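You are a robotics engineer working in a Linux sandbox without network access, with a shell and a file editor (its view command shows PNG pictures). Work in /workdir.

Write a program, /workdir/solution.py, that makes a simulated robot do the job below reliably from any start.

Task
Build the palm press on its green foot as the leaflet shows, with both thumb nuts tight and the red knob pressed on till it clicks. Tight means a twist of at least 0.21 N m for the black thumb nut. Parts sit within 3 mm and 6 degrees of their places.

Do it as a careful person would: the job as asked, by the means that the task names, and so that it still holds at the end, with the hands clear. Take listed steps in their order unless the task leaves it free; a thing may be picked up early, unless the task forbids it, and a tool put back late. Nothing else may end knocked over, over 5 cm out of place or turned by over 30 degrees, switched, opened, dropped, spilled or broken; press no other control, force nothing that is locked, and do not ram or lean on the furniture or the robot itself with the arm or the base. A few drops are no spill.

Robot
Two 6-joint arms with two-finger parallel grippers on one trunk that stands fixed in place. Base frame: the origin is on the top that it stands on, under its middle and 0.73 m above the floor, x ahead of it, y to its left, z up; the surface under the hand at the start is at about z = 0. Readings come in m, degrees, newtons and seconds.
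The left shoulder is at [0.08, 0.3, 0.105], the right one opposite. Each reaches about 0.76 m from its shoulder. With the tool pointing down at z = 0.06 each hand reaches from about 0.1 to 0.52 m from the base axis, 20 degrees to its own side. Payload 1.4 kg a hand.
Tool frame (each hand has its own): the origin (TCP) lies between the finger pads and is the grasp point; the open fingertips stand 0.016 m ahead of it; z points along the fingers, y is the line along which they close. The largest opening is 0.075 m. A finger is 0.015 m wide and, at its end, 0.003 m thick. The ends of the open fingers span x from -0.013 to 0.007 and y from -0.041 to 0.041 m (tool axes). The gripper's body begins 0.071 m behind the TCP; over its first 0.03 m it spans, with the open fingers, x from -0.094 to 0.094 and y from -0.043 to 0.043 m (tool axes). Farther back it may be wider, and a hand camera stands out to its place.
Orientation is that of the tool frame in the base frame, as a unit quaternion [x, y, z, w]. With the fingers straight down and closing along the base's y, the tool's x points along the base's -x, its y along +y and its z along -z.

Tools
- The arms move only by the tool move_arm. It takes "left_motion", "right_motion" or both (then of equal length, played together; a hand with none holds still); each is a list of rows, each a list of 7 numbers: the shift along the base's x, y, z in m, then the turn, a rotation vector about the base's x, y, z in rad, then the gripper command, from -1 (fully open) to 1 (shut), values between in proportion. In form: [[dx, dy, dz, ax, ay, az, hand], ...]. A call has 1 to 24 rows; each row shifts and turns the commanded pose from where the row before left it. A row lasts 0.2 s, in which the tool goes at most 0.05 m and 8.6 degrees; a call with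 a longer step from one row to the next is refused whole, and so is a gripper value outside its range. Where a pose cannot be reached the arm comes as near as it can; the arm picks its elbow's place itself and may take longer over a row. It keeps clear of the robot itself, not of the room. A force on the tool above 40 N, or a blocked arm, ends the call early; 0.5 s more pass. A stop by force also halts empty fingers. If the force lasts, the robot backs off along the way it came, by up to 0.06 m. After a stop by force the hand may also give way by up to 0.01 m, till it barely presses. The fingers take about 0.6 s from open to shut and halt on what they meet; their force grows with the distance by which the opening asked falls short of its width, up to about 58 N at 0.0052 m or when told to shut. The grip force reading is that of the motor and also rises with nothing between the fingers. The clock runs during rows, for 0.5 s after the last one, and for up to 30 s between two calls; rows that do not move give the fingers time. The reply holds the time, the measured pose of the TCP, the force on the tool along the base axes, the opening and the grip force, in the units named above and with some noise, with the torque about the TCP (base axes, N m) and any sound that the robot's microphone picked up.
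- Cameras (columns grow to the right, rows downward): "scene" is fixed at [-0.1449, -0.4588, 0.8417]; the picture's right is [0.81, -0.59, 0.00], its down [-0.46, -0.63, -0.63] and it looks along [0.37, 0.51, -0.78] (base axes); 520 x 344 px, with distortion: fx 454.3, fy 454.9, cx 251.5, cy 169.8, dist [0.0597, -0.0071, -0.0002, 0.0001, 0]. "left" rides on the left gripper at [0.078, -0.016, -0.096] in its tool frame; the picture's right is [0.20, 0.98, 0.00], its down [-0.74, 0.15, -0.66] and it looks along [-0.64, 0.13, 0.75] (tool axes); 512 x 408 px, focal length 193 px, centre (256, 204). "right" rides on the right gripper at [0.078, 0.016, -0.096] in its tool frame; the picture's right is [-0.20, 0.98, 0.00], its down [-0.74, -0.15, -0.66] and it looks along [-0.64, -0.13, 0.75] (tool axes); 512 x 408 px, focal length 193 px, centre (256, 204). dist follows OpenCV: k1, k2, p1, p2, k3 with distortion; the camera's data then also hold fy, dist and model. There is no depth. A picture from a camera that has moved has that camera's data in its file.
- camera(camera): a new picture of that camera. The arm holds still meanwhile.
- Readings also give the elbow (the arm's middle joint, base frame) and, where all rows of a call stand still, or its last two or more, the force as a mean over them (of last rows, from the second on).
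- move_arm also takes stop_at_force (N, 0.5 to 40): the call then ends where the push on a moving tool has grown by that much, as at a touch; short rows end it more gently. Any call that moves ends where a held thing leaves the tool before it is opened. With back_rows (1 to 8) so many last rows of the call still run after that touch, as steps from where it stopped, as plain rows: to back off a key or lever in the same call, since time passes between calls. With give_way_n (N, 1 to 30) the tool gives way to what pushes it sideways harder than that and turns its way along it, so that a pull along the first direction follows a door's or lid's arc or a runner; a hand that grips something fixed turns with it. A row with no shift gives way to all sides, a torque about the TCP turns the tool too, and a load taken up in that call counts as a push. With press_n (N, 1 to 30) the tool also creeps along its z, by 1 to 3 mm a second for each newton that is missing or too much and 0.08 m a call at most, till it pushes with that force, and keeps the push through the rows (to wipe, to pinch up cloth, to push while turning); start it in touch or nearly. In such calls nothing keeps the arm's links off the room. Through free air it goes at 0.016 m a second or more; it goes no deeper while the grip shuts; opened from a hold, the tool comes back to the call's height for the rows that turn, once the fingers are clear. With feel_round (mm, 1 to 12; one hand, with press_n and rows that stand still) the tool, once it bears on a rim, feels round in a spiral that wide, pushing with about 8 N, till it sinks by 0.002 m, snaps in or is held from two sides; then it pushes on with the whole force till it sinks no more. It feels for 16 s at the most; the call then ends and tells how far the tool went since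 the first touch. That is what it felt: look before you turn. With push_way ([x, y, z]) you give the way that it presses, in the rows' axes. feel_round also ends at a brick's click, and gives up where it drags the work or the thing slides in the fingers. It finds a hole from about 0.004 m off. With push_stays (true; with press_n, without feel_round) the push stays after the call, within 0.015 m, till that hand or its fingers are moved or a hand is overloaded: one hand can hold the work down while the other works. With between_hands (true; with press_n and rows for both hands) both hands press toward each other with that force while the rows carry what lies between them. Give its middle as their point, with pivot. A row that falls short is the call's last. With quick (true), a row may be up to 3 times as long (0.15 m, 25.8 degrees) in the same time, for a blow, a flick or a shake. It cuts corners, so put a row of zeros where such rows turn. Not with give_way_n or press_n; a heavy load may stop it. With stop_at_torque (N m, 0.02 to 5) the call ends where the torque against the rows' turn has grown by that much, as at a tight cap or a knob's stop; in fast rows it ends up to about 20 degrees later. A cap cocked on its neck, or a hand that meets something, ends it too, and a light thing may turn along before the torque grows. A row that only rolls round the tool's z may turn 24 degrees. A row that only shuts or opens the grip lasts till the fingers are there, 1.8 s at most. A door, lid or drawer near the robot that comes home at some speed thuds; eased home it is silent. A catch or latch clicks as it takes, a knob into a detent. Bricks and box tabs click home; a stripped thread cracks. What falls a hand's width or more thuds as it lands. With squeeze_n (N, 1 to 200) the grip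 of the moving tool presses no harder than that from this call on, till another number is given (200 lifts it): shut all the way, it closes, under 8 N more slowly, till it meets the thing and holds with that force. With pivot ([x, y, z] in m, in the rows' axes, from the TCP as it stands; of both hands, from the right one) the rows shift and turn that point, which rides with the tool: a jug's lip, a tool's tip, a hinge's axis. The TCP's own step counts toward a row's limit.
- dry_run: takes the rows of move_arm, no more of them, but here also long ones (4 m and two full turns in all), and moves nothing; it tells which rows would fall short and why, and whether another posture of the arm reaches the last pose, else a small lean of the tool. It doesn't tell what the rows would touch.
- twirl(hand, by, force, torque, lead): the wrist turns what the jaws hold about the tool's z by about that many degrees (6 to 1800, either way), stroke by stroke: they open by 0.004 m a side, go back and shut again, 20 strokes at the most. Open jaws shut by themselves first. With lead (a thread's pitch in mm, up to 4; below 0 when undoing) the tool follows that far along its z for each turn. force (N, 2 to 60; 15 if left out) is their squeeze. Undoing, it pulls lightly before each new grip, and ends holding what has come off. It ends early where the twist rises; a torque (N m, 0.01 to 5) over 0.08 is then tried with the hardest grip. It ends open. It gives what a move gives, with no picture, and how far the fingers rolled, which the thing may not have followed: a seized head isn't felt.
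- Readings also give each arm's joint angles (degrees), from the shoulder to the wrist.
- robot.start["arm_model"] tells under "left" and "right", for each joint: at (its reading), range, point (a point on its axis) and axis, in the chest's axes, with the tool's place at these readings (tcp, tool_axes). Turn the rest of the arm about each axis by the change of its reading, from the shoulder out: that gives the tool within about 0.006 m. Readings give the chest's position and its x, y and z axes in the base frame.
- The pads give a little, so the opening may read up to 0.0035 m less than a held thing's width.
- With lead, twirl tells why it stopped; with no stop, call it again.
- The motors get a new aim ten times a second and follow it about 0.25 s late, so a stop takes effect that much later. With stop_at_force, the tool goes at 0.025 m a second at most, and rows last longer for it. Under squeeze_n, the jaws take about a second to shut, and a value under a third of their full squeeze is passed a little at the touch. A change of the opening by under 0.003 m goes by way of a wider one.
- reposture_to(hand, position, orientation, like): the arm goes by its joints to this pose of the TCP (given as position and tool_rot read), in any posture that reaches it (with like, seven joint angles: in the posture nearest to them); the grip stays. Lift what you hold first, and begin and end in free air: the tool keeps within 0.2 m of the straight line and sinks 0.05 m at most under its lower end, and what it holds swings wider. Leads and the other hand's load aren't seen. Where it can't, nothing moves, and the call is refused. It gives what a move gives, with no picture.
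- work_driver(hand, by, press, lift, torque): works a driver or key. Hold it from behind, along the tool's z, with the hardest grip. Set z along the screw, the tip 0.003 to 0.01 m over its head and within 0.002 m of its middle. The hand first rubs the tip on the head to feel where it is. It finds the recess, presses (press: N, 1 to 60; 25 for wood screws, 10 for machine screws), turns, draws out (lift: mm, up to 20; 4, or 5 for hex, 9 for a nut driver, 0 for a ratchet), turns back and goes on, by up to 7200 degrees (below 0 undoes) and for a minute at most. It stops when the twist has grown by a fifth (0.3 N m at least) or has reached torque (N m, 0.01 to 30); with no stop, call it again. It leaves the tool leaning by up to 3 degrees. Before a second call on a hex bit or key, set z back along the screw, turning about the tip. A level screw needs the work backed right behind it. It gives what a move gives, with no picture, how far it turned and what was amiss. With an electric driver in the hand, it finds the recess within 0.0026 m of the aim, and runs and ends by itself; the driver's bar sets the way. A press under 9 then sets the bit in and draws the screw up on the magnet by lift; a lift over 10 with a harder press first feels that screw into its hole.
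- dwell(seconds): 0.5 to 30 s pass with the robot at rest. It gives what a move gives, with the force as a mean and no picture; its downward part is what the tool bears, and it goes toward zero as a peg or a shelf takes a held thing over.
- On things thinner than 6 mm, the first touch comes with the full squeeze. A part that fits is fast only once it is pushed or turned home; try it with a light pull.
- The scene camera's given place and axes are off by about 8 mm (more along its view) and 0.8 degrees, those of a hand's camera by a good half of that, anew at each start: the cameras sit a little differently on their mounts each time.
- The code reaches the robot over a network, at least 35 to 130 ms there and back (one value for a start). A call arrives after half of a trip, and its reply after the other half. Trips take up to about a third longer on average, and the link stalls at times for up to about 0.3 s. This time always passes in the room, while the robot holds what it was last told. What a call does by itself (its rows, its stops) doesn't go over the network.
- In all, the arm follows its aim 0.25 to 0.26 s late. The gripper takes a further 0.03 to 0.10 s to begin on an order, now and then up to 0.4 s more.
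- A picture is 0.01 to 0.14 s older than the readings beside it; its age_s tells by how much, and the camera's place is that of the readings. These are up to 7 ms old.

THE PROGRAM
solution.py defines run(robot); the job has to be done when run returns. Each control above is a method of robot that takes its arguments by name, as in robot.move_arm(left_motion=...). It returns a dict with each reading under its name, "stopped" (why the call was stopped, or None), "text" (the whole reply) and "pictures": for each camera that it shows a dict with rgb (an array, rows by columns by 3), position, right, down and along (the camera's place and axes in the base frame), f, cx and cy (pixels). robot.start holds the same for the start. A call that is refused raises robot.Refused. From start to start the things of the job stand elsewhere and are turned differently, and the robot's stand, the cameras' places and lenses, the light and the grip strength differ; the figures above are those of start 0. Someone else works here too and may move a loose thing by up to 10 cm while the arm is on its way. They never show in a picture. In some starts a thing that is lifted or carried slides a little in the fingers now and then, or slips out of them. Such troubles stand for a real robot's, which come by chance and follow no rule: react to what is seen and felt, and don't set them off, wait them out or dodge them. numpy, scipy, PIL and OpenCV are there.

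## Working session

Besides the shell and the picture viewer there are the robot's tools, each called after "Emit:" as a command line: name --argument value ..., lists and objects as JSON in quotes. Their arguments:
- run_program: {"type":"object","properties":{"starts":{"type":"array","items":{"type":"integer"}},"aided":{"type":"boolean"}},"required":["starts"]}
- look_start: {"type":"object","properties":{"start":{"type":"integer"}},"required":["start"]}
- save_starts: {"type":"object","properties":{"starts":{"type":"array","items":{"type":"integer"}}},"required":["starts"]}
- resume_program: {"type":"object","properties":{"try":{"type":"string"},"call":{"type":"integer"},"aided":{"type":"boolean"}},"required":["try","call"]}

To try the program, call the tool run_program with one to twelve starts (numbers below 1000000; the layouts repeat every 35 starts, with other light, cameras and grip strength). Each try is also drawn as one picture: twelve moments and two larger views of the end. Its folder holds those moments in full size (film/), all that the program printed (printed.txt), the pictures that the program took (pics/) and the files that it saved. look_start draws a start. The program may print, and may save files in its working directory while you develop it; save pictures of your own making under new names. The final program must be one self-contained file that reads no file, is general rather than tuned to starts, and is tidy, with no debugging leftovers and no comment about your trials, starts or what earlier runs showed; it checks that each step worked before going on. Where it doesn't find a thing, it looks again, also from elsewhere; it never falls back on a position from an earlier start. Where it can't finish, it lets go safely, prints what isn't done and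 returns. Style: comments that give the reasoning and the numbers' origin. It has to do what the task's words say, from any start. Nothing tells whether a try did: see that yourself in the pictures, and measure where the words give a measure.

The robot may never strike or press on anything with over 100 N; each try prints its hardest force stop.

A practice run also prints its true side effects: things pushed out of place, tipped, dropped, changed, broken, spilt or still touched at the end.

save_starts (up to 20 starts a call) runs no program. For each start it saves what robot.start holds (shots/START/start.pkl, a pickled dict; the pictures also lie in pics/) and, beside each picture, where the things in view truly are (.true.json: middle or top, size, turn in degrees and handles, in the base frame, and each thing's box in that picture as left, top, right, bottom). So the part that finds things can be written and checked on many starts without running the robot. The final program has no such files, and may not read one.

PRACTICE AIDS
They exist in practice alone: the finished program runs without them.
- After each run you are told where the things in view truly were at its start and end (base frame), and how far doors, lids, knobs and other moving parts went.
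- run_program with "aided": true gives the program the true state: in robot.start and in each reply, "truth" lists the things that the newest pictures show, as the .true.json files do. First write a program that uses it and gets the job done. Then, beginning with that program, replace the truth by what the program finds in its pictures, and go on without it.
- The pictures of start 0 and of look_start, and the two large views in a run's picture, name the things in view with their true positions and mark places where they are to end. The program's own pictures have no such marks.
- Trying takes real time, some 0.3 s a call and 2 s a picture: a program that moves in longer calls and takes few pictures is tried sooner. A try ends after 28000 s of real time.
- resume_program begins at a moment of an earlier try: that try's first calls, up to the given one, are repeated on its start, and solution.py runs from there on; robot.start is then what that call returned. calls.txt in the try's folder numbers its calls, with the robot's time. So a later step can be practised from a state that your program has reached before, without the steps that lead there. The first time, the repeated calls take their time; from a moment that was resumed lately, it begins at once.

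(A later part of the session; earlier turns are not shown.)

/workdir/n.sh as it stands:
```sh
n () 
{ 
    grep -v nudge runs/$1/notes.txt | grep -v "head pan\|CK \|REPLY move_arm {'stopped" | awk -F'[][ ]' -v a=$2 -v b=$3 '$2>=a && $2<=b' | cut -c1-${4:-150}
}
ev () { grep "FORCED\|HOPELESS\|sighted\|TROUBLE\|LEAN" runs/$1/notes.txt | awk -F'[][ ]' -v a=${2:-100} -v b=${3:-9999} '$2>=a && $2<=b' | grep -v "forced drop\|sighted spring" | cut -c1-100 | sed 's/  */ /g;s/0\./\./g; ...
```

Emit:
run_program --starts '[210,211,212,214,216,217,218,220,221,224,225,226]'

```text
start 210: the program ran to its end; ended at 1350 s after 735 calls; force stops 0; side effects: none; picture: runs/038_start210/film.png
truly, at the start (base frame, m): brass nest die middle [0.156, 0.156, 0.01], turned -42.0 degrees; spacer sleeve middle [0.441, -0.005, 0.038], turned -143.0 degrees; spacer sleeve middle [0.249, 0.192, 0.038], turned -174.0 degrees; green press bridge middle [0.394, -0.103, 0.012], turned 0.0 degrees; return spring middle [0.222, -0.008, 0.008], turned 86.0 degrees; steel ram middle [0.297, -0.194, 0.051], turned -107.0 degrees; black thumb nut middle [0.371, 0.051, 0.008], turned -83.0 degrees; black thumb nut middle [0.175, -0.104, 0.008], turned 48.0 degrees; red palm knob middle [0.247, -0.309, 0.016], turned 94.0 degrees; big plunger middle [0.387, 0.283, 0.016], turned -60.0 degrees; short steel spring coils middle [0.387, 0.327, 0.016], slid to 0.0 (shut 0.0, open 0.007); big plunger middle [0.349, 0.283, 0.016], turned -130.0 degrees; ram holder middle [0.38, -0.255, 0.019], turned -90.0 degrees; short steel spring middle [0.387, 0.327, 0.009], turned 90.0 degrees; short steel spring coils middle [0.349, 0.327, 0.016], slid to 0.0 (shut 0.0, open 0.007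); short steel spring middle [0.349, 0.327, 0.009], turned 90.0 degrees
truly, at the end (base frame, m): brass nest die middle [0.28, -0.04, 0.02], turned 157.0 degrees; spacer sleeve middle [0.28, -0.09, 0.056], turned -133.0 degrees; spacer sleeve middle [0.28, 0.01, 0.056], turned 126.0 degrees; green press bridge middle [0.279, -0.04, 0.105], turned 90.0 degrees; return spring middle [0.279, -0.04, 0.116], turned 95.0 degrees; steel ram middle [0.279, -0.04, 0.106], turned -87.0 degrees; black thumb nut middle [0.28, -0.09, 0.116], turned -129.0 degrees; black thumb nut middle [0.28, 0.01, 0.116], turned 41.0 degrees; red palm knob middle [0.279, -0.04, 0.162], turned 95.0 degrees; big plunger middle [0.311, 0.283, 0.016], turned 160.0 degrees; big plunger middle [0.349, 0.283, 0.016], turned -130.0 degrees; big plunger middle [0.273, 0.283, 0.016], turned 90.0 degrees; big plunger middle [0.387, 0.283, 0.016], turned -60.0 degrees; ram holder middle [0.38, -0.255, 0.019], turned -90.0 degrees; spring and plunger holder middle [0.33, 0.305, 0.006], turned -90.0 degrees; return spring coils middle [0.279, -0.04, 0.13], slid to 0.0012 (shut 0.0, open 0.014)
truly, parts that move: short steel spring coils slides from 0 (shut) to 7 (open) mm: 0 at the start, 0 to 0 on the way, 0 at the end; return spring coils slides from 0 (shut) to 14 (open) mm: 0 at the start, 0 to 1.8 on the way, 1.2 at the end
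left arm: stopped in row 1 (left hand): the held thing left the tool; the commanded pose is now the measured one
the die has slipped out of the fingers
the right hand does not get where it is sent
the ram is not seen in the fingers
right arm: stopped in row 1 (right hand): the held thing left the tool; the commanded pose is now the measured one
the ram has slipped out of the fingers
the ram was missed by the fingers
the ram was missed by the fingers
the left hand does not get where it is sent
the ram does not seem to sit right
The press is built, both nuts are tight and the knob has clicked.

start 211: the program ran to its end; ended at 1053 s after 593 calls; force stops 0; side effects: none; picture: runs/038_start211/film.png
truly, at the start (base frame, m): brass nest die middle [0.366, 0.085, 0.01], turned 47.0 degrees; spacer sleeve middle [0.144, 0.042, 0.038], turned -66.0 degrees; spacer sleeve middle [0.124, 0.106, 0.038], turned -23.0 degrees; green press bridge middle [0.184, -0.149, 0.012], turned -107.0 degrees; return spring middle [0.263, 0.004, 0.008], turned 74.0 degrees; steel ram middle [0.316, -0.026, 0.051], turned -81.0 degrees; black thumb nut middle [0.378, 0.241, 0.008], turned 60.0 degrees; black thumb nut middle [0.332, 0.145, 0.008], turned -8.0 degrees; red palm knob middle [0.208, -0.005, 0.016], turned -171.0 degrees; big plunger middle [0.337, 0.433, 0.016], turned -60.0 degrees; big plunger middle [0.299, 0.433, 0.016], turned -130.0 degrees; short steel spring coils middle [0.337, 0.477, 0.016], slid to 0.0 (shut 0.0, open 0.007); big plunger middle [0.261, 0.433, 0.016], turned 160.0 degrees; short steel spring middle [0.337, 0.477, 0.009], turned 90.0 degrees; spring and plunger holder middle [0.28, 0.455, 0.006], turned -90.0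 degrees; ram holder middle [0.33, -0.105, 0.019], turned -90.0 degrees
truly, at the end (base frame, m): brass nest die middle [0.23, 0.11, 0.02], turned -3.0 degrees; spacer sleeve middle [0.23, 0.16, 0.056], turned -41.0 degrees; spacer sleeve middle [0.23, 0.06, 0.056], turned -50.0 degrees; green press bridge middle [0.231, 0.11, 0.105], turned -90.0 degrees; return spring middle [0.23, 0.109, 0.116], turned 96.0 degrees; steel ram middle [0.231, 0.11, 0.106], turned -60.0 degrees; black thumb nut middle [0.23, 0.06, 0.116], turned -13.0 degrees; black thumb nut middle [0.23, 0.16, 0.116], turned -14.0 degrees; red palm knob middle [0.231, 0.11, 0.162], turned -170.0 degrees; return spring coils middle [0.23, 0.109, 0.13], slid to 0.0012 (shut 0.0, open 0.014); big plunger middle [0.299, 0.433, 0.016], turned -130.0 degrees; big plunger middle [0.337, 0.433, 0.016], turned -60.0 degrees; big plunger middle [0.261, 0.433, 0.016], turned 160.0 degrees; big plunger middle [0.223, 0.433, 0.016], turned 90.0 degrees; spring and plunger holder middle [0.28, 0.455, 0.006], turned -90.0 degrees; ram holder middle [0.33, -0.105, 0.019], turned -90.0 degrees
truly, parts that move: short steel spring coils slides from 0 (shut) to 7 (open) mm: 0 at the start, 0 to 0 on the way, 0 at the end; return spring coils slides from 0 (shut) to 14 (open) mm: 0 at the start, 0 to 1.7 on the way, 1.2 at the end
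the sleeve has slid in the fingers
The press is built, both nuts are tight and the knob has clicked.

start 212: the program ran to its end; ended at 1035 s after 582 calls; force stops 0; side effects: none; picture: runs/038_start212/film.png
truly, at the start (base frame, m): brass nest die middle [0.446, 0.204, 0.01], turned 62.0 degrees; spacer sleeve middle [0.216, 0.094, 0.038], turned 55.0 degrees; spacer sleeve middle [0.394, 0.349, 0.038], turned -110.0 degrees; green press bridge middle [0.254, -0.248, 0.012], turned 114.0 degrees; return spring middle [0.378, 0.112, 0.008], turned 163.0 degrees; steel ram middle [0.451, 0.093, 0.051], turned -101.0 degrees; black thumb nut middle [0.354, -0.022, 0.008], turned -138.0 degrees; black thumb nut middle [0.231, 0.364, 0.008], turned -104.0 degrees; red palm knob middle [0.244, -0.033, 0.016], turned -18.0 degrees; big plunger middle [0.387, 0.433, 0.016], turned -60.0 degrees; big plunger middle [0.349, 0.433, 0.016], turned -130.0 degrees; big plunger middle [0.311, 0.433, 0.016], turned 160.0 degrees; return spring coils middle [0.378, 0.112, 0.023], slid to 0.0 (shut 0.0, open 0.014); spring and plunger holder middle [0.33, 0.455, 0.006], turned -90.0 degrees; short steel spring coils middle [0.387, 0.477, 0.016], slid to 0.0 (shut 0.0, open 0.007); big plunger middle [0.273, 0.433, 0.016], turned 90.0 degrees
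truly, at the end (base frame, m): brass nest die middle [0.28, 0.11, 0.02], turned -27.0 degrees; spacer sleeve middle [0.28, 0.059, 0.056], turned 40.0 degrees; spacer sleeve middle [0.28, 0.16, 0.056], turned -142.0 degrees; green press bridge middle [0.28, 0.11, 0.105], turned -90.0 degrees; return spring middle [0.281, 0.11, 0.116], turned 144.0 degrees; steel ram middle [0.28, 0.109, 0.106], turned -100.0 degrees; black thumb nut middle [0.28, 0.16, 0.116], turned -138.0 degrees; black thumb nut middle [0.28, 0.06, 0.116], turned -148.0 degrees; red palm knob middle [0.28, 0.109, 0.162], turned 3.0 degrees; return spring coils middle [0.281, 0.11, 0.13], slid to 0.0012 (shut 0.0, open 0.014); big plunger middle [0.311, 0.433, 0.016], turned 160.0 degrees; big plunger middle [0.349, 0.433, 0.016], turned -130.0 degrees; big plunger middle [0.273, 0.433, 0.016], turned 90.0 degrees; big plunger middle [0.387, 0.433, 0.016], turned -60.0 degrees; spring and plunger holder middle [0.33, 0.455, 0.006], turned -90.0 degrees; ram holder middle [0.38, -0.105, 0.019], turned -90.0 degrees
truly, parts that move: return spring coils slides from 0 (shut) to 14 (open) mm: 0 at the start, 0 to 4.3 on the way, 1.2 at the end; short steel spring coils slides from 0 (shut) to 7 (open) mm: 0 at the start, 0 to 0 on the way, 0 at the end
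the sleeve has slid in the fingers
the nut is not where it was expected
The press is built, both nuts are tight and the knob has clicked.

start 214: the program ran to its end; ended at 1076 s after 596 calls; force stops 0; side effects: none; picture: runs/038_start214/film.png
truly, at the start (base frame, m): brass nest die middle [0.331, 0.111, 0.01], turned 80.0 degrees; spacer sleeve middle [0.137, 0.055, 0.038], turned -13.0 degrees; spacer sleeve middle [0.338, -0.038, 0.038], turned 123.0 degrees; green press bridge middle [0.167, -0.037, 0.012], turned 150.0 degrees; return spring middle [0.416, -0.016, 0.008], turned 169.0 degrees; steel ram middle [0.309, -0.211, 0.051], turned -11.0 degrees; black thumb nut middle [0.101, 0.13, 0.008], turned -95.0 degrees; black thumb nut middle [0.481, 0.263, 0.008], turned -14.0 degrees; red palm knob middle [0.252, -0.192, 0.016], turned 175.0 degrees; big plunger middle [0.387, 0.333, 0.016], turned -60.0 degrees; big plunger middle [0.349, 0.333, 0.016], turned -130.0 degrees; short steel spring coils middle [0.387, 0.377, 0.016], slid to 0.0 (shut 0.0, open 0.007); short steel spring middle [0.387, 0.377, 0.009], turned 90.0 degrees; big plunger middle [0.311, 0.333, 0.016], turned 160.0 degrees; short steel spring coils middle [0.349, 0.377, 0.016], slid to 0.0 (shut 0.0, open 0.007); ram holder middle [0.38, -0.205, 0.019], turned -90.0 degrees
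truly, at the end (base frame, m): brass nest die middle [0.28, 0.01, 0.02], turned -122.0 degrees; spacer sleeve middle [0.28, 0.06, 0.056], turned 7.0 degrees; spacer sleeve middle [0.28, -0.04, 0.056], turned 126.0 degrees; green press bridge middle [0.28, 0.01, 0.105], turned 90.0 degrees; return spring middle [0.281, 0.01, 0.116], turned 177.0 degrees; steel ram middle [0.28, 0.01, 0.106], turned 28.0 degrees; black thumb nut middle [0.28, 0.06, 0.116], turned -143.0 degrees; black thumb nut middle [0.28, -0.04, 0.116], turned -99.0 degrees; red palm knob middle [0.28, 0.01, 0.162], turned -169.0 degrees; big plunger middle [0.311, 0.333, 0.016], turned 160.0 degrees; big plunger middle [0.349, 0.333, 0.016], turned -130.0 degrees; big plunger middle [0.273, 0.333, 0.016], turned 90.0 degrees; big plunger middle [0.387, 0.333, 0.016], turned -60.0 degrees; spring and plunger holder middle [0.33, 0.355, 0.006], turned -90.0 degrees; ram holder middle [0.38, -0.205, 0.019], turned -90.0 degrees; return spring coils middle [0.281, 0.01, 0.13], slid to 0.0012 (shut 0.0, open 0.014)
truly, parts that move: short steel spring coils slides from 0 (shut) to 7 (open) mm: 0 at the start, 0 to 0 on the way, 0 at the end; return spring coils slides from 0 (shut) to 14 (open) mm: 0 at the start, 0 to 2.2 on the way, 1.2 at the end
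the knob is not where it was expected
The press is built, both nuts are tight and the knob has clicked.

start 216: the program ran to its end; ended at 1017 s after 540 calls; force stops 0; side effects: none; picture: runs/038_start216/film.png
truly, at the start (base frame, m): brass nest die middle [0.424, 0.183, 0.01], turned -109.0 degrees; spacer sleeve middle [0.217, -0.031, 0.038], turned -140.0 degrees; spacer sleeve middle [0.427, 0.049, 0.038], turned -7.0 degrees; green press bridge middle [0.264, -0.184, 0.012], turned 165.0 degrees; return spring middle [0.167, 0.079, 0.008], turned 49.0 degrees; steel ram middle [0.349, 0.135, 0.051], turned -139.0 degrees; black thumb nut middle [0.23, 0.217, 0.008], turned -117.0 degrees; black thumb nut middle [0.355, 0.199, 0.008], turned 28.0 degrees; big plunger middle [0.387, 0.333, 0.016], turned -60.0 degrees; big plunger middle [0.349, 0.333, 0.016], turned -130.0 degrees; short steel spring coils middle [0.387, 0.377, 0.016], slid to 0.0 (shut 0.0, open 0.007); short steel spring middle [0.387, 0.377, 0.009], turned 90.0 degrees; big plunger middle [0.311, 0.333, 0.016], turned 160.0 degrees; ram holder middle [0.38, -0.205, 0.019], turned -90.0 degrees; short steel spring coils middle [0.349, 0.377, 0.016], slid to 0.0 (shut 0.0, open 0.007); spring and plunger holder middle [0.33, 0.355, 0.006], turned -90.0 degrees
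truly, at the end (base frame, m): brass nest die middle [0.28, 0.01, 0.02], turned -30.0 degrees; spacer sleeve middle [0.28, 0.061, 0.055], turned -142.0 degrees; spacer sleeve middle [0.28, -0.041, 0.056], turned -3.0 degrees; green press bridge middle [0.28, 0.01, 0.105], turned -90.0 degrees; return spring middle [0.28, 0.01, 0.116], turned 28.0 degrees; steel ram middle [0.28, 0.009, 0.106], turned -160.0 degrees; black thumb nut middle [0.28, -0.04, 0.116], turned 136.0 degrees; black thumb nut middle [0.28, 0.06, 0.116], turned -173.0 degrees; red palm knob middle [0.28, 0.009, 0.162], turned -31.0 degrees; big plunger middle [0.311, 0.333, 0.016], turned 160.0 degrees; big plunger middle [0.349, 0.333, 0.016], turned -130.0 degrees; big plunger middle [0.273, 0.333, 0.016], turned 90.0 degrees; big plunger middle [0.387, 0.333, 0.016], turned -60.0 degrees; ram holder middle [0.38, -0.205, 0.019], turned -90.0 degrees; spring and plunger holder middle [0.33, 0.355, 0.006], turned -90.0 degrees; return spring coils middle [0.28, 0.01, 0.13], slid to 0.0012 (shut 0.0, open 0.014)
truly, parts that move: short steel spring coils slides from 0 (shut) to 7 (open) mm: 0 at the start, 0 to 0 on the way, 0 at the end; return spring coils slides from 0 (shut) to 14 (open) mm: 0 at the start, 0 to 1.9 on the way, 1.2 at the end
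The press is built, both nuts are tight and the knob has clicked.

start 217: the program ran to its end; ended at 1198 s after 669 calls; force stops 0; side effects: none; picture: runs/038_start217/film.png
truly, at the start (base frame, m): brass nest die middle [0.284, -0.155, 0.01], turned -115.0 degrees; spacer sleeve middle [0.21, 0.139, 0.038], turned -89.0 degrees; green press bridge middle [0.372, -0.359, 0.012], turned 178.0 degrees; return spring middle [0.37, -0.07, 0.008], turned -101.0 degrees; steel ram middle [0.382, -0.124, 0.051], turned -131.0 degrees; black thumb nut middle [0.178, -0.025, 0.008], turned -109.0 degrees; black thumb nut middle [0.388, 0.17, 0.008], turned 143.0 degrees; red palm knob middle [0.136, -0.186, 0.016], turned 68.0 degrees; big plunger middle [0.387, 0.283, 0.016], turned -60.0 degrees; short steel spring coils middle [0.387, 0.327, 0.016], slid to 0.0 (shut 0.0, open 0.007); ram holder middle [0.38, -0.255, 0.019], turned -90.0 degrees; big plunger middle [0.349, 0.283, 0.016], turned -130.0 degrees; short steel spring middle [0.387, 0.327, 0.009], turned 90.0 degrees; short steel spring coils middle [0.349, 0.327, 0.016], slid to 0.0 (shut 0.0, open 0.007); short steel spring middle [0.349, 0.327, 0.009], turned 90.0 degrees; spring and plunger holder middle [0.33, 0.305, 0.006], turned -90.0 degrees
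truly, at the end (base frame, m): green press bridge middle [0.28, -0.04, 0.105], turned -90.0 degrees; steel ram middle [0.28, -0.041, 0.106], turned -105.0 degrees; black thumb nut middle [0.28, -0.09, 0.116], turned -128.0 degrees; red palm knob middle [0.28, -0.041, 0.162], turned -117.0 degrees; ram holder middle [0.38, -0.255, 0.019], turned -90.0 degrees; big plunger middle [0.311, 0.283, 0.016], turned 160.0 degrees; big plunger middle [0.273, 0.283, 0.016], turned 90.0 degrees; big plunger middle [0.349, 0.283, 0.016], turned -130.0 degrees; big plunger middle [0.387, 0.283, 0.016], turned -60.0 degrees; spring and plunger holder middle [0.33, 0.305, 0.006], turned -90.0 degrees; set of cord locks leaflet middle [0.544, 0.5, 0.133], turned -90.0 degrees; palm press leaflet middle [0.553, -0.062, 0.133], turned -95.0 degrees
truly, parts that move: short steel spring coils slides from 0 (shut) to 7 (open) mm: 0 at the start, 0 to 0 on the way, 0 at the end; return spring coils slides from 0 (shut) to 14 (open) mm: 0 at the start, 0 to 4.5 on the way, 1.2 at the end
the knob does not go in
The press is built, both nuts are tight and the knob has clicked.

start 218: the program ran to its end; ended at 1003 s after 550 calls; force stops 0; side effects: none; picture: runs/038_start218/film.png
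truly, at the start (base frame, m): brass nest die middle [0.373, 0.118, 0.01], turned 60.0 degrees; spacer sleeve middle [0.205, 0.373, 0.038], turned 146.0 degrees; spacer sleeve middle [0.268, 0.157, 0.038], turned 159.0 degrees; green press bridge middle [0.118, 0.091, 0.012], turned -113.0 degrees; steel ram middle [0.394, -0.022, 0.051], turned -61.0 degrees; black thumb nut middle [0.401, 0.265, 0.008], turned -53.0 degrees; black thumb nut middle [0.275, 0.322, 0.008], turned -102.0 degrees; red palm knob middle [0.336, -0.179, 0.016], turned -42.0 degrees; big plunger middle [0.387, 0.383, 0.016], turned -60.0 degrees; big plunger middle [0.349, 0.383, 0.016], turned -130.0 degrees; big plunger middle [0.311, 0.383, 0.016], turned 160.0 degrees; short steel spring coils middle [0.387, 0.427, 0.016], slid to 0.0 (shut 0.0, open 0.007); spring and plunger holder middle [0.33, 0.405, 0.006], turned -90.0 degrees; short steel spring coils middle [0.349, 0.427, 0.016], slid to 0.0 (shut 0.0, open 0.007); short steel spring middle [0.349, 0.427, 0.009], turned 90.0 degrees; big plunger middle [0.273, 0.383, 0.016], turned 90.0 degrees
truly, at the end (base frame, m): brass nest die middle [0.279, 0.06, 0.02], turned 179.0 degrees; spacer sleeve middle [0.28, 0.01, 0.055], turned 16.0 degrees; spacer sleeve middle [0.28, 0.11, 0.056], turned 48.0 degrees; green press bridge middle [0.28, 0.06, 0.105], turned -90.0 degrees; return spring middle [0.281, 0.06, 0.116], turned -60.0 degrees; steel ram middle [0.28, 0.06, 0.106], turned -40.0 degrees; black thumb nut middle [0.28, 0.01, 0.116], turned -132.0 degrees; black thumb nut middle [0.28, 0.11, 0.116], turned -128.0 degrees; red palm knob middle [0.28, 0.06, 0.162], turned -3.0 degrees; return spring coils middle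 [0.281, 0.06, 0.13], slid to 0.0012 (shut 0.0, open 0.014); big plunger middle [0.311, 0.383, 0.016], turned 160.0 degrees; big plunger middle [0.349, 0.383, 0.016], turned -130.0 degrees; big plunger middle [0.273, 0.383, 0.016], turned 90.0 degrees; big plunger middle [0.387, 0.383, 0.016], turned -60.0 degrees; spring and plunger holder middle [0.33, 0.405, 0.006], turned -90.0 degrees; palm press leaflet middle [0.564, 0.126, 0.133], turned -86.0 degrees
truly, parts that move: short steel spring coils slides from 0 (shut) to 7 (open) mm: 0 at the start, 0 to 0 on the way, 0 at the end; return spring coils slides from 0 (shut) to 14 (open) mm: 0 at the start, 0 to 2 on the way, 1.2 at the end
The press is built, both nuts are tight and the knob has clicked.

start 220: the program ran to its end; ended at 1160 s after 669 calls; force stops 0; side effects: none; picture: runs/038_start220/film.png
truly, at the start (base frame, m): brass nest die middle [0.273, -0.046, 0.01], turned -39.0 degrees; spacer sleeve middle [0.186, 0.145, 0.038], turned -132.0 degrees; spacer sleeve middle [0.241, 0.299, 0.038], turned 149.0 degrees; green press bridge middle [0.228, 0.223, 0.012], turned -10.0 degrees; steel ram middle [0.389, 0.066, 0.051], turned -84.0 degrees; black thumb nut middle [0.182, -0.02, 0.008], turned -144.0 degrees; black thumb nut middle [0.26, -0.139, 0.008], turned 48.0 degrees; red palm knob middle [0.344, -0.259, 0.016], turned -173.0 degrees; big plunger middle [0.387, 0.383, 0.016], turned -60.0 degrees; big plunger middle [0.349, 0.383, 0.016], turned -130.0 degrees; big plunger middle [0.311, 0.383, 0.016], turned 160.0 degrees; short steel spring coils middle [0.387, 0.427, 0.016], slid to 0.0 (shut 0.0, open 0.007); spring and plunger holder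 middle [0.33, 0.405, 0.006], turned -90.0 degrees; short steel spring coils middle [0.349, 0.427, 0.016], slid to 0.0 (shut 0.0, open 0.007); ram holder middle [0.38, -0.155, 0.019], turned -90.0 degrees; short steel spring middle [0.349, 0.427, 0.009], turned 90.0 degrees
truly, at the end (base frame, m): brass nest die middle [0.28, 0.06, 0.02], turned 21.0 degrees; spacer sleeve middle [0.279, 0.01, 0.056], turned -152.0 degrees; spacer sleeve middle [0.28, 0.111, 0.056], turned 74.0 degrees; green press bridge middle [0.28, 0.06, 0.105], turned -90.0 degrees; return spring middle [0.279, 0.059, 0.116], turned -156.0 degrees; steel ram middle [0.28, 0.06, 0.106], turned -93.0 degrees; black thumb nut middle [0.28, 0.11, 0.116], turned -138.0 degrees; black thumb nut middle [0.28, 0.01, 0.116], turned 36.0 degrees; red palm knob middle [0.28, 0.06, 0.162], turned -121.0 degrees; return spring coils middle [0.279, 0.059, 0.13], slid to 0.0012 (shut 0.0, open 0.014); big plunger middle [0.311, 0.383, 0.016], turned 160.0 degrees; big plunger middle [0.349, 0.383, 0.016], turned -130.0 degrees; big plunger middle [0.273, 0.383, 0.016], turned 90.0 degrees; big plunger middle [0.387, 0.383, 0.016], turned -60.0 degrees; spring and plunger holder middle [0.33, 0.405, 0.006], turned -90.0 degrees; ram holder middle [0.38, -0.155, 0.019], turned -90.0 degrees
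truly, parts that move: short steel spring coils slides from 0 (shut) to 7 (open) mm: 0 at the start, 0 to 0 on the way, 0 at the end; return spring coils slides from 0 (shut) to 14 (open) mm: 0 at the start, 0 to 1.2 on the way, 1.2 at the end
the sleeve has slid in the fingers
The press is built, both nuts are tight and the knob has clicked.

start 221: the program ran to its end; ended at 1279 s after 679 calls; force stops 0; side effects: none; picture: runs/038_start221/film.png
truly, at the start (base frame, m): brass nest die middle [0.147, 0.18, 0.01], turned 144.0 degrees; spacer sleeve middle [0.291, 0.165, 0.038], turned -49.0 degrees; spacer sleeve middle [0.284, 0.273, 0.038], turned -147.0 degrees; green press bridge middle [0.235, -0.101, 0.012], turned 65.0 degrees; return spring middle [0.107, -0.035, 0.008], turned -79.0 degrees; steel ram middle [0.11, 0.048, 0.051], turned -74.0 degrees; black thumb nut middle [0.371, 0.217, 0.008], turned 142.0 degrees; black thumb nut middle [0.328, 0.111, 0.008], turned 133.0 degrees; red palm knob middle [0.108, -0.17, 0.016], turned 33.0 degrees; big plunger middle [0.337, 0.383, 0.016], turned -60.0 degrees; big plunger middle [0.299, 0.383, 0.016], turned -130.0 degrees; short steel spring coils middle [0.337, 0.427, 0.016], slid to 0.0 (shut 0.0, open 0.007); short steel spring middle [0.337, 0.427, 0.009], turned 90.0 degrees; ram holder middle [0.33, -0.155, 0.019], turned -90.0 degrees; big plunger middle [0.261, 0.383, 0.016], turned 160.0 degrees; short steel spring coils middle [0.299, 0.427, 0.016], slid to 0.0 (shut 0.0, open 0.007)
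truly, at the end (base frame, m): brass nest die middle [0.229, 0.06, 0.02], turned 115.0 degrees; spacer sleeve middle [0.23, 0.011, 0.055], turned -80.0 degrees; spacer sleeve middle [0.23, 0.11, 0.056], turned 175.0 degrees; green press bridge middle [0.23, 0.06, 0.105], turned 90.0 degrees; return spring middle [0.231, 0.061, 0.116], turned -109.0 degrees; steel ram middle [0.23, 0.06, 0.106], turned -54.0 degrees; black thumb nut middle [0.23, 0.01, 0.116], turned 62.0 degrees; black thumb nut middle [0.23, 0.11, 0.116], turned 2.0 degrees; red palm knob middle [0.23, 0.06, 0.162], turned 114.0 degrees; big plunger middle [0.337, 0.383, 0.016], turned -60.0 degrees; big plunger middle [0.299, 0.383, 0.016], turned -130.0 degrees; return spring coils middle [0.231, 0.061, 0.13], slid to 0.0012 (shut 0.0, open 0.014); big plunger middle [0.261, 0.383, 0.016], turned 160.0 degrees; big plunger middle [0.223, 0.383, 0.016], turned 90.0 degrees; spring and plunger holder middle [0.28, 0.405, 0.006], turned -90.0 degrees; ram holder middle [0.33, -0.155, 0.019], turned -90.0 degrees
truly, parts that move: short steel spring coils slides from 0 (shut) to 7 (open) mm: 0 at the start, 0 to 0 on the way, 0 at the end; return spring coils slides from 0 (shut) to 14 (open) mm: 0 at the start, 0 to 4.7 on the way, 1.2 at the end
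right arm: stopped in row 10 (right hand): the held thing left the tool; the commanded pose is now the measured one
the bridge has slipped out of the fingers
left arm: stopped in row 15 (left hand): the held thing left the tool; the commanded pose is now the measured one
the nut has slipped out of the fingers
the nut lies the other way up
The press is built, both nuts are tight and the knob has clicked.

start 224: the program ran to its end; ended at 1231 s after 677 calls; force stops 0; side effects: none; picture: runs/038_start224/film.png
truly, at the start (base frame, m): brass nest die middle [0.373, 0.295, 0.01], turned 101.0 degrees; spacer sleeve middle [0.265, -0.143, 0.038], turned -67.0 degrees; spacer sleeve middle [0.14, 0.165, 0.038], turned 82.0 degrees; green press bridge middle [0.143, -0.1, 0.012], turned -14.0 degrees; return spring middle [0.401, -0.09, 0.008], turned 105.0 degrees; steel ram middle [0.321, 0.197, 0.051], turned -96.0 degrees; black thumb nut middle [0.4, 0.11, 0.008], turned 168.0 degrees; black thumb nut middle [0.29, -0.065, 0.008], turned -14.0 degrees; red palm knob middle [0.203, 0.016, 0.016], turned 150.0 degrees; big plunger middle [0.387, 0.383, 0.016], turned -60.0 degrees; big plunger middle [0.349, 0.383, 0.016], turned -130.0 degrees; big plunger middle [0.311, 0.383, 0.016], turned 160.0 degrees; short steel spring coils middle [0.387, 0.427, 0.016], slid to 0.0 (shut 0.0, open 0.007); spring and plunger holder middle [0.33, 0.405, 0.006], turned -90.0 degrees; short steel spring middle [0.387, 0.427, 0.009], turned 90.0 degrees; short steel spring coils middle [0.349, 0.427, 0.016], slid to 0.0 (shut 0.0, open 0.007)
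truly, at the end (base frame, m): brass nest die middle [0.279, 0.06, 0.02], turned 122.0 degrees; spacer sleeve middle [0.28, 0.009, 0.056], turned -50.0 degrees; spacer sleeve middle [0.28, 0.11, 0.056], turned 41.0 degrees; green press bridge middle [0.279, 0.06, 0.105], turned -90.0 degrees; return spring middle [0.281, 0.06, 0.116], turned 104.0 degrees; steel ram middle [0.279, 0.06, 0.106], turned -102.0 degrees; black thumb nut middle [0.28, 0.01, 0.116], turned 179.0 degrees; black thumb nut middle [0.28, 0.11, 0.116], turned -78.0 degrees; red palm knob middle [0.279, 0.06, 0.162], turned 139.0 degrees; return spring coils middle [0.281, 0.06, 0.13], slid to 0.0012 (shut 0.0, open 0.014); big plunger middle [0.311, 0.383, 0.016], turned 160.0 degrees; big plunger middle [0.273, 0.383, 0.016], turned 90.0 degrees; big plunger middle [0.349, 0.383, 0.016], turned -130.0 degrees; big plunger middle [0.387, 0.383, 0.016], turned -60.0 degrees; ram holder middle [0.38, -0.155, 0.019], turned -90.0 degrees; spring and plunger holder middle [0.33, 0.405, 0.006], turned -90.0 degrees
truly, parts that move: short steel spring coils slides from 0 (shut) to 7 (open) mm: 0 at the start, 0 to 0 on the way, 0 at the end; return spring coils slides from 0 (shut) to 14 (open) mm: 0 at the start, 0 to 4.5 on the way, 1.2 at the end
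left arm: stopped in row 13 (left hand): the held thing left the tool; the commanded pose is now the measured one
the die has slipped out of the fingers
the right hand does not get where it is sent
the ram is not seen in the fingers
left arm: stopped in row 2 (left hand): the held thing left the tool; the commanded pose is now the measured one
the ram has slipped out of the fingers
The press is built, both nuts are tight and the knob has clicked.

start 225: the program ran to its end; ended at 1217 s after 674 calls; force stops 0; side effects: none; picture: runs/038_start225/film.png
truly, at the start (base frame, m): brass nest die middle [0.349, 0.226, 0.01], turned -63.0 degrees; spacer sleeve middle [0.396, -0.006, 0.038], turned 71.0 degrees; spacer sleeve middle [0.264, -0.036, 0.038], turned -176.0 degrees; green press bridge middle [0.156, -0.031, 0.012], turned -50.0 degrees; return spring middle [0.297, -0.163, 0.008], turned -82.0 degrees; steel ram middle [0.225, -0.168, 0.051], turned 38.0 degrees; black thumb nut middle [0.27, 0.179, 0.008], turned 132.0 degrees; black thumb nut middle [0.223, 0.283, 0.008], turned -122.0 degrees; red palm knob middle [0.332, -0.065, 0.016], turned -135.0 degrees; big plunger middle [0.387, 0.383, 0.016], turned -60.0 degrees; big plunger middle [0.349, 0.383, 0.016], turned -130.0 degrees; big plunger middle [0.311, 0.383, 0.016], turned 160.0 degrees; short steel spring coils middle [0.387, 0.427, 0.016], slid to 0.0 (shut 0.0, open 0.007); spring and plunger holder middle [0.33, 0.405, 0.006], turned -90.0 degrees; short steel spring middle [0.387, 0.427, 0.009], turned 90.0 degrees; short steel spring coils middle [0.349, 0.427, 0.016], slid to 0.0 (shut 0.0, open 0.007)
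truly, at the end (base frame, m): brass nest die middle [0.281, 0.06, 0.02], turned 76.0 degrees; spacer sleeve middle [0.28, 0.011, 0.056], turned 61.0 degrees; spacer sleeve middle [0.28, 0.111, 0.055], turned -141.0 degrees; green press bridge middle [0.28, 0.06, 0.105], turned 90.0 degrees; return spring middle [0.281, 0.06, 0.116], turned -102.0 degrees; steel ram middle [0.281, 0.06, 0.106], turned 58.0 degrees; black thumb nut middle [0.28, 0.11, 0.116], turned -78.0 degrees; black thumb nut middle [0.28, 0.01, 0.116], turned -141.0 degrees; red palm knob middle [0.281, 0.06, 0.162], turned -106.0 degrees; return spring coils middle [0.281, 0.06, 0.13], slid to 0.0012 (shut 0.0, open 0.014); big plunger middle [0.311, 0.383, 0.016], turned 160.0 degrees; big plunger middle [0.349, 0.383, 0.016], turned -130.0 degrees; big plunger middle [0.273, 0.383, 0.016], turned 90.0 degrees; big plunger middle [0.387, 0.383, 0.016], turned -60.0 degrees; spring and plunger holder middle [0.33, 0.405, 0.006], turned -90.0 degrees; ram holder middle [0.38, -0.155, 0.019], turned -90.0 degrees
truly, parts that move: short steel spring coils slides from 0 (shut) to 7 (open) mm: 0 at the start, 0 to 0 on the way, 0 at the end; return spring coils slides from 0 (shut) to 14 (open) mm: 0 at the start, 0 to 3 on the way, 1.2 at the end
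left arm: stopped in row 14 (left hand): the held thing left the tool; the commanded pose is now the measured one
the bridge has slipped out of the fingers
The press is built, both nuts are tight and the knob has clicked.

start 226: the program ran to its end; ended at 1215 s after 663 calls; force stops 0; side effects: none; picture: runs/038_start226/film.png
truly, at the start (base frame, m): brass nest die middle [0.32, 0.162, 0.01], turned -15.0 degrees; spacer sleeve middle [0.327, 0.268, 0.038], turned -55.0 degrees; spacer sleeve middle [0.17, -0.056, 0.038], turned 78.0 degrees; green press bridge middle [0.295, -0.294, 0.012], turned 26.0 degrees; return spring middle [0.147, -0.2, 0.008], turned 149.0 degrees; steel ram middle [0.204, -0.142, 0.051], turned 67.0 degrees; black thumb nut middle [0.084, 0.005, 0.008], turned -113.0 degrees; black thumb nut middle [0.165, 0.165, 0.008], turned -94.0 degrees; red palm knob middle [0.024, -0.103, 0.016], turned -77.0 degrees; big plunger middle [0.337, 0.333, 0.016], turned -60.0 degrees; ram holder middle [0.33, -0.205, 0.019], turned -90.0 degrees; short steel spring coils middle [0.337, 0.377, 0.016], slid to 0.0 (shut 0.0, open 0.007); big plunger middle [0.299, 0.333, 0.016], turned -130.0 degrees; short steel spring middle [0.337, 0.377, 0.009], turned 90.0 degrees; short steel spring coils middle [0.299, 0.377, 0.016], slid to 0.0 (shut 0.0, open 0.007); short steel spring middle [0.299, 0.377, 0.009], turned 90.0 degrees
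truly, at the end (base frame, m): brass nest die middle [0.23, 0.011, 0.02], turned 64.0 degrees; spacer sleeve middle [0.23, 0.06, 0.055], turned -96.0 degrees; spacer sleeve middle [0.23, -0.04, 0.055], turned 91.0 degrees; green press bridge middle [0.23, 0.01, 0.105], turned 90.0 degrees; return spring middle [0.23, 0.011, 0.116], turned 148.0 degrees; steel ram middle [0.23, 0.01, 0.106], turned 76.0 degrees; black thumb nut middle [0.23, 0.06, 0.116], turned -22.0 degrees; black thumb nut middle [0.23, -0.04, 0.116], turned -143.0 degrees; red palm knob middle [0.23, 0.01, 0.162], turned -69.0 degrees; big plunger middle [0.299, 0.333, 0.016], turned -130.0 degrees; big plunger middle [0.337, 0.333, 0.016], turned -60.0 degrees; big plunger middle [0.261, 0.333, 0.016], turned 160.0 degrees; big plunger middle [0.223, 0.333, 0.016], turned 90.0 degrees; spring and plunger holder middle [0.28, 0.355, 0.006], turned -90.0 degrees; ram holder middle [0.33, -0.205, 0.019], turned -90.0 degrees; return spring coils middle [0.23, 0.011, 0.13], slid to 0.0012 (shut 0.0, open 0.014)
truly, parts that move: short steel spring coils slides from 0 (shut) to 7 (open) mm: 0 at the start, 0 to 0 on the way, 0 at the end; return spring coils slides from 0 (shut) to 14 (open) mm: 0 at the start, 0 to 1.7 on the way, 1.2 at the end
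the nut is not where it was expected
the nut does not go in
The press is built, both nuts are tight and the knob has clicked.
```

```bash
cd /workdir && ls && cat build.py && cat env.sh && wc -l src/*.py && python3 build.py final && awk 'length>100{print NR": "length}' solution.py
```

```text
build.py
c1.py
c2.py
c3.py
c4.py
c5.py
c6.py
cov.py
cov2.py
dev.py
e1.py
e10.py
e11.py
e12.py
e13.py
e14.py
e2.py
e3.py
e4.py
e5.py
e6.py
e7.py
e8.py
e9.py
ed.py
env.sh
f1.py
fr.py
fr2.py
kin.py
lay.py
lay2.py
lay3.py
lib0.py
mont.py
n.sh
off.py
p1.py
pics
runs
shots
sol_dev.py
solution.py
src
src_v1
src_v2
src_v3
src_v4
src_v5
src_v6
src_v7
start0
t1.py
t10.py
t11.py
t12.py
t13.py
t14.py
t15.py
t16.py
t17.py
t18.py
t19.py
t2.py
t20.py
t21.py
t22.py
t23.py
t24.py
t25.py
t26.py
t27.py
t28.py
t29.py
t3.py
t30.py
t31.py
t32.py
t33.py
t34.py
t35.py
t36.py
t37.py
t38.py
t39.py
t4.py
t40.py
t41.py
t42.py
t43.py
t5.py
t50.py
t51.py
t52.py
t53.py
t54.py
t55.py
t56.py
t57.py
t58.py
t59.py
t6.py
t60.py
t61.py
t62.py
t63.py
t64.py
t65.py
t66.py
t67.py
t68.py
t69.py
t6b.py
t7.py
t70.py
t71.py
t8.py
t9.py
tmp
tx.py
import sys,glob
mode=sys.argv[1]
s=''.join(open(f).read() for f in sorted(glob.glob('/workdir/src/*.py')))
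if mode=='final':
    open('/workdir/solution.py','w').write('\n'.join(l for l in s.split('\n') if '#DBG' not in l).rstrip()+'\n')
else:
    s+=''.join(open(f).read() for f in sys.argv[2:])+open('/workdir/dev.py').read()
    open('/workdir/sol_dev.py','w').write(s)
    if mode=='dev': open('/workdir/solution.py','w').write(s)
export OMP_NUM_THREADS=1 OPENBLAS_NUM_THREADS=1 PYTHONPATH=/workdir:$PYTHONPATH
. /workdir/n.sh
   102 src/a_geometry.py
   290 src/b_shapes.py
   220 src/c_arm.py
   352 src/d_vision.py
   188 src/e_calibration.py
   221 src/f_search.py
   235 src/g_motion.py
   230 src/h_grasp.py
   486 src/i_job.py
  2324 total
208: 102
260: 103
791: 105
807: 101
832: 102
1191: 101
1251: 103
1282: 101
1294: 101
1499: 103
1574: 101
1850: 101
2100: 101
2245: 101
```

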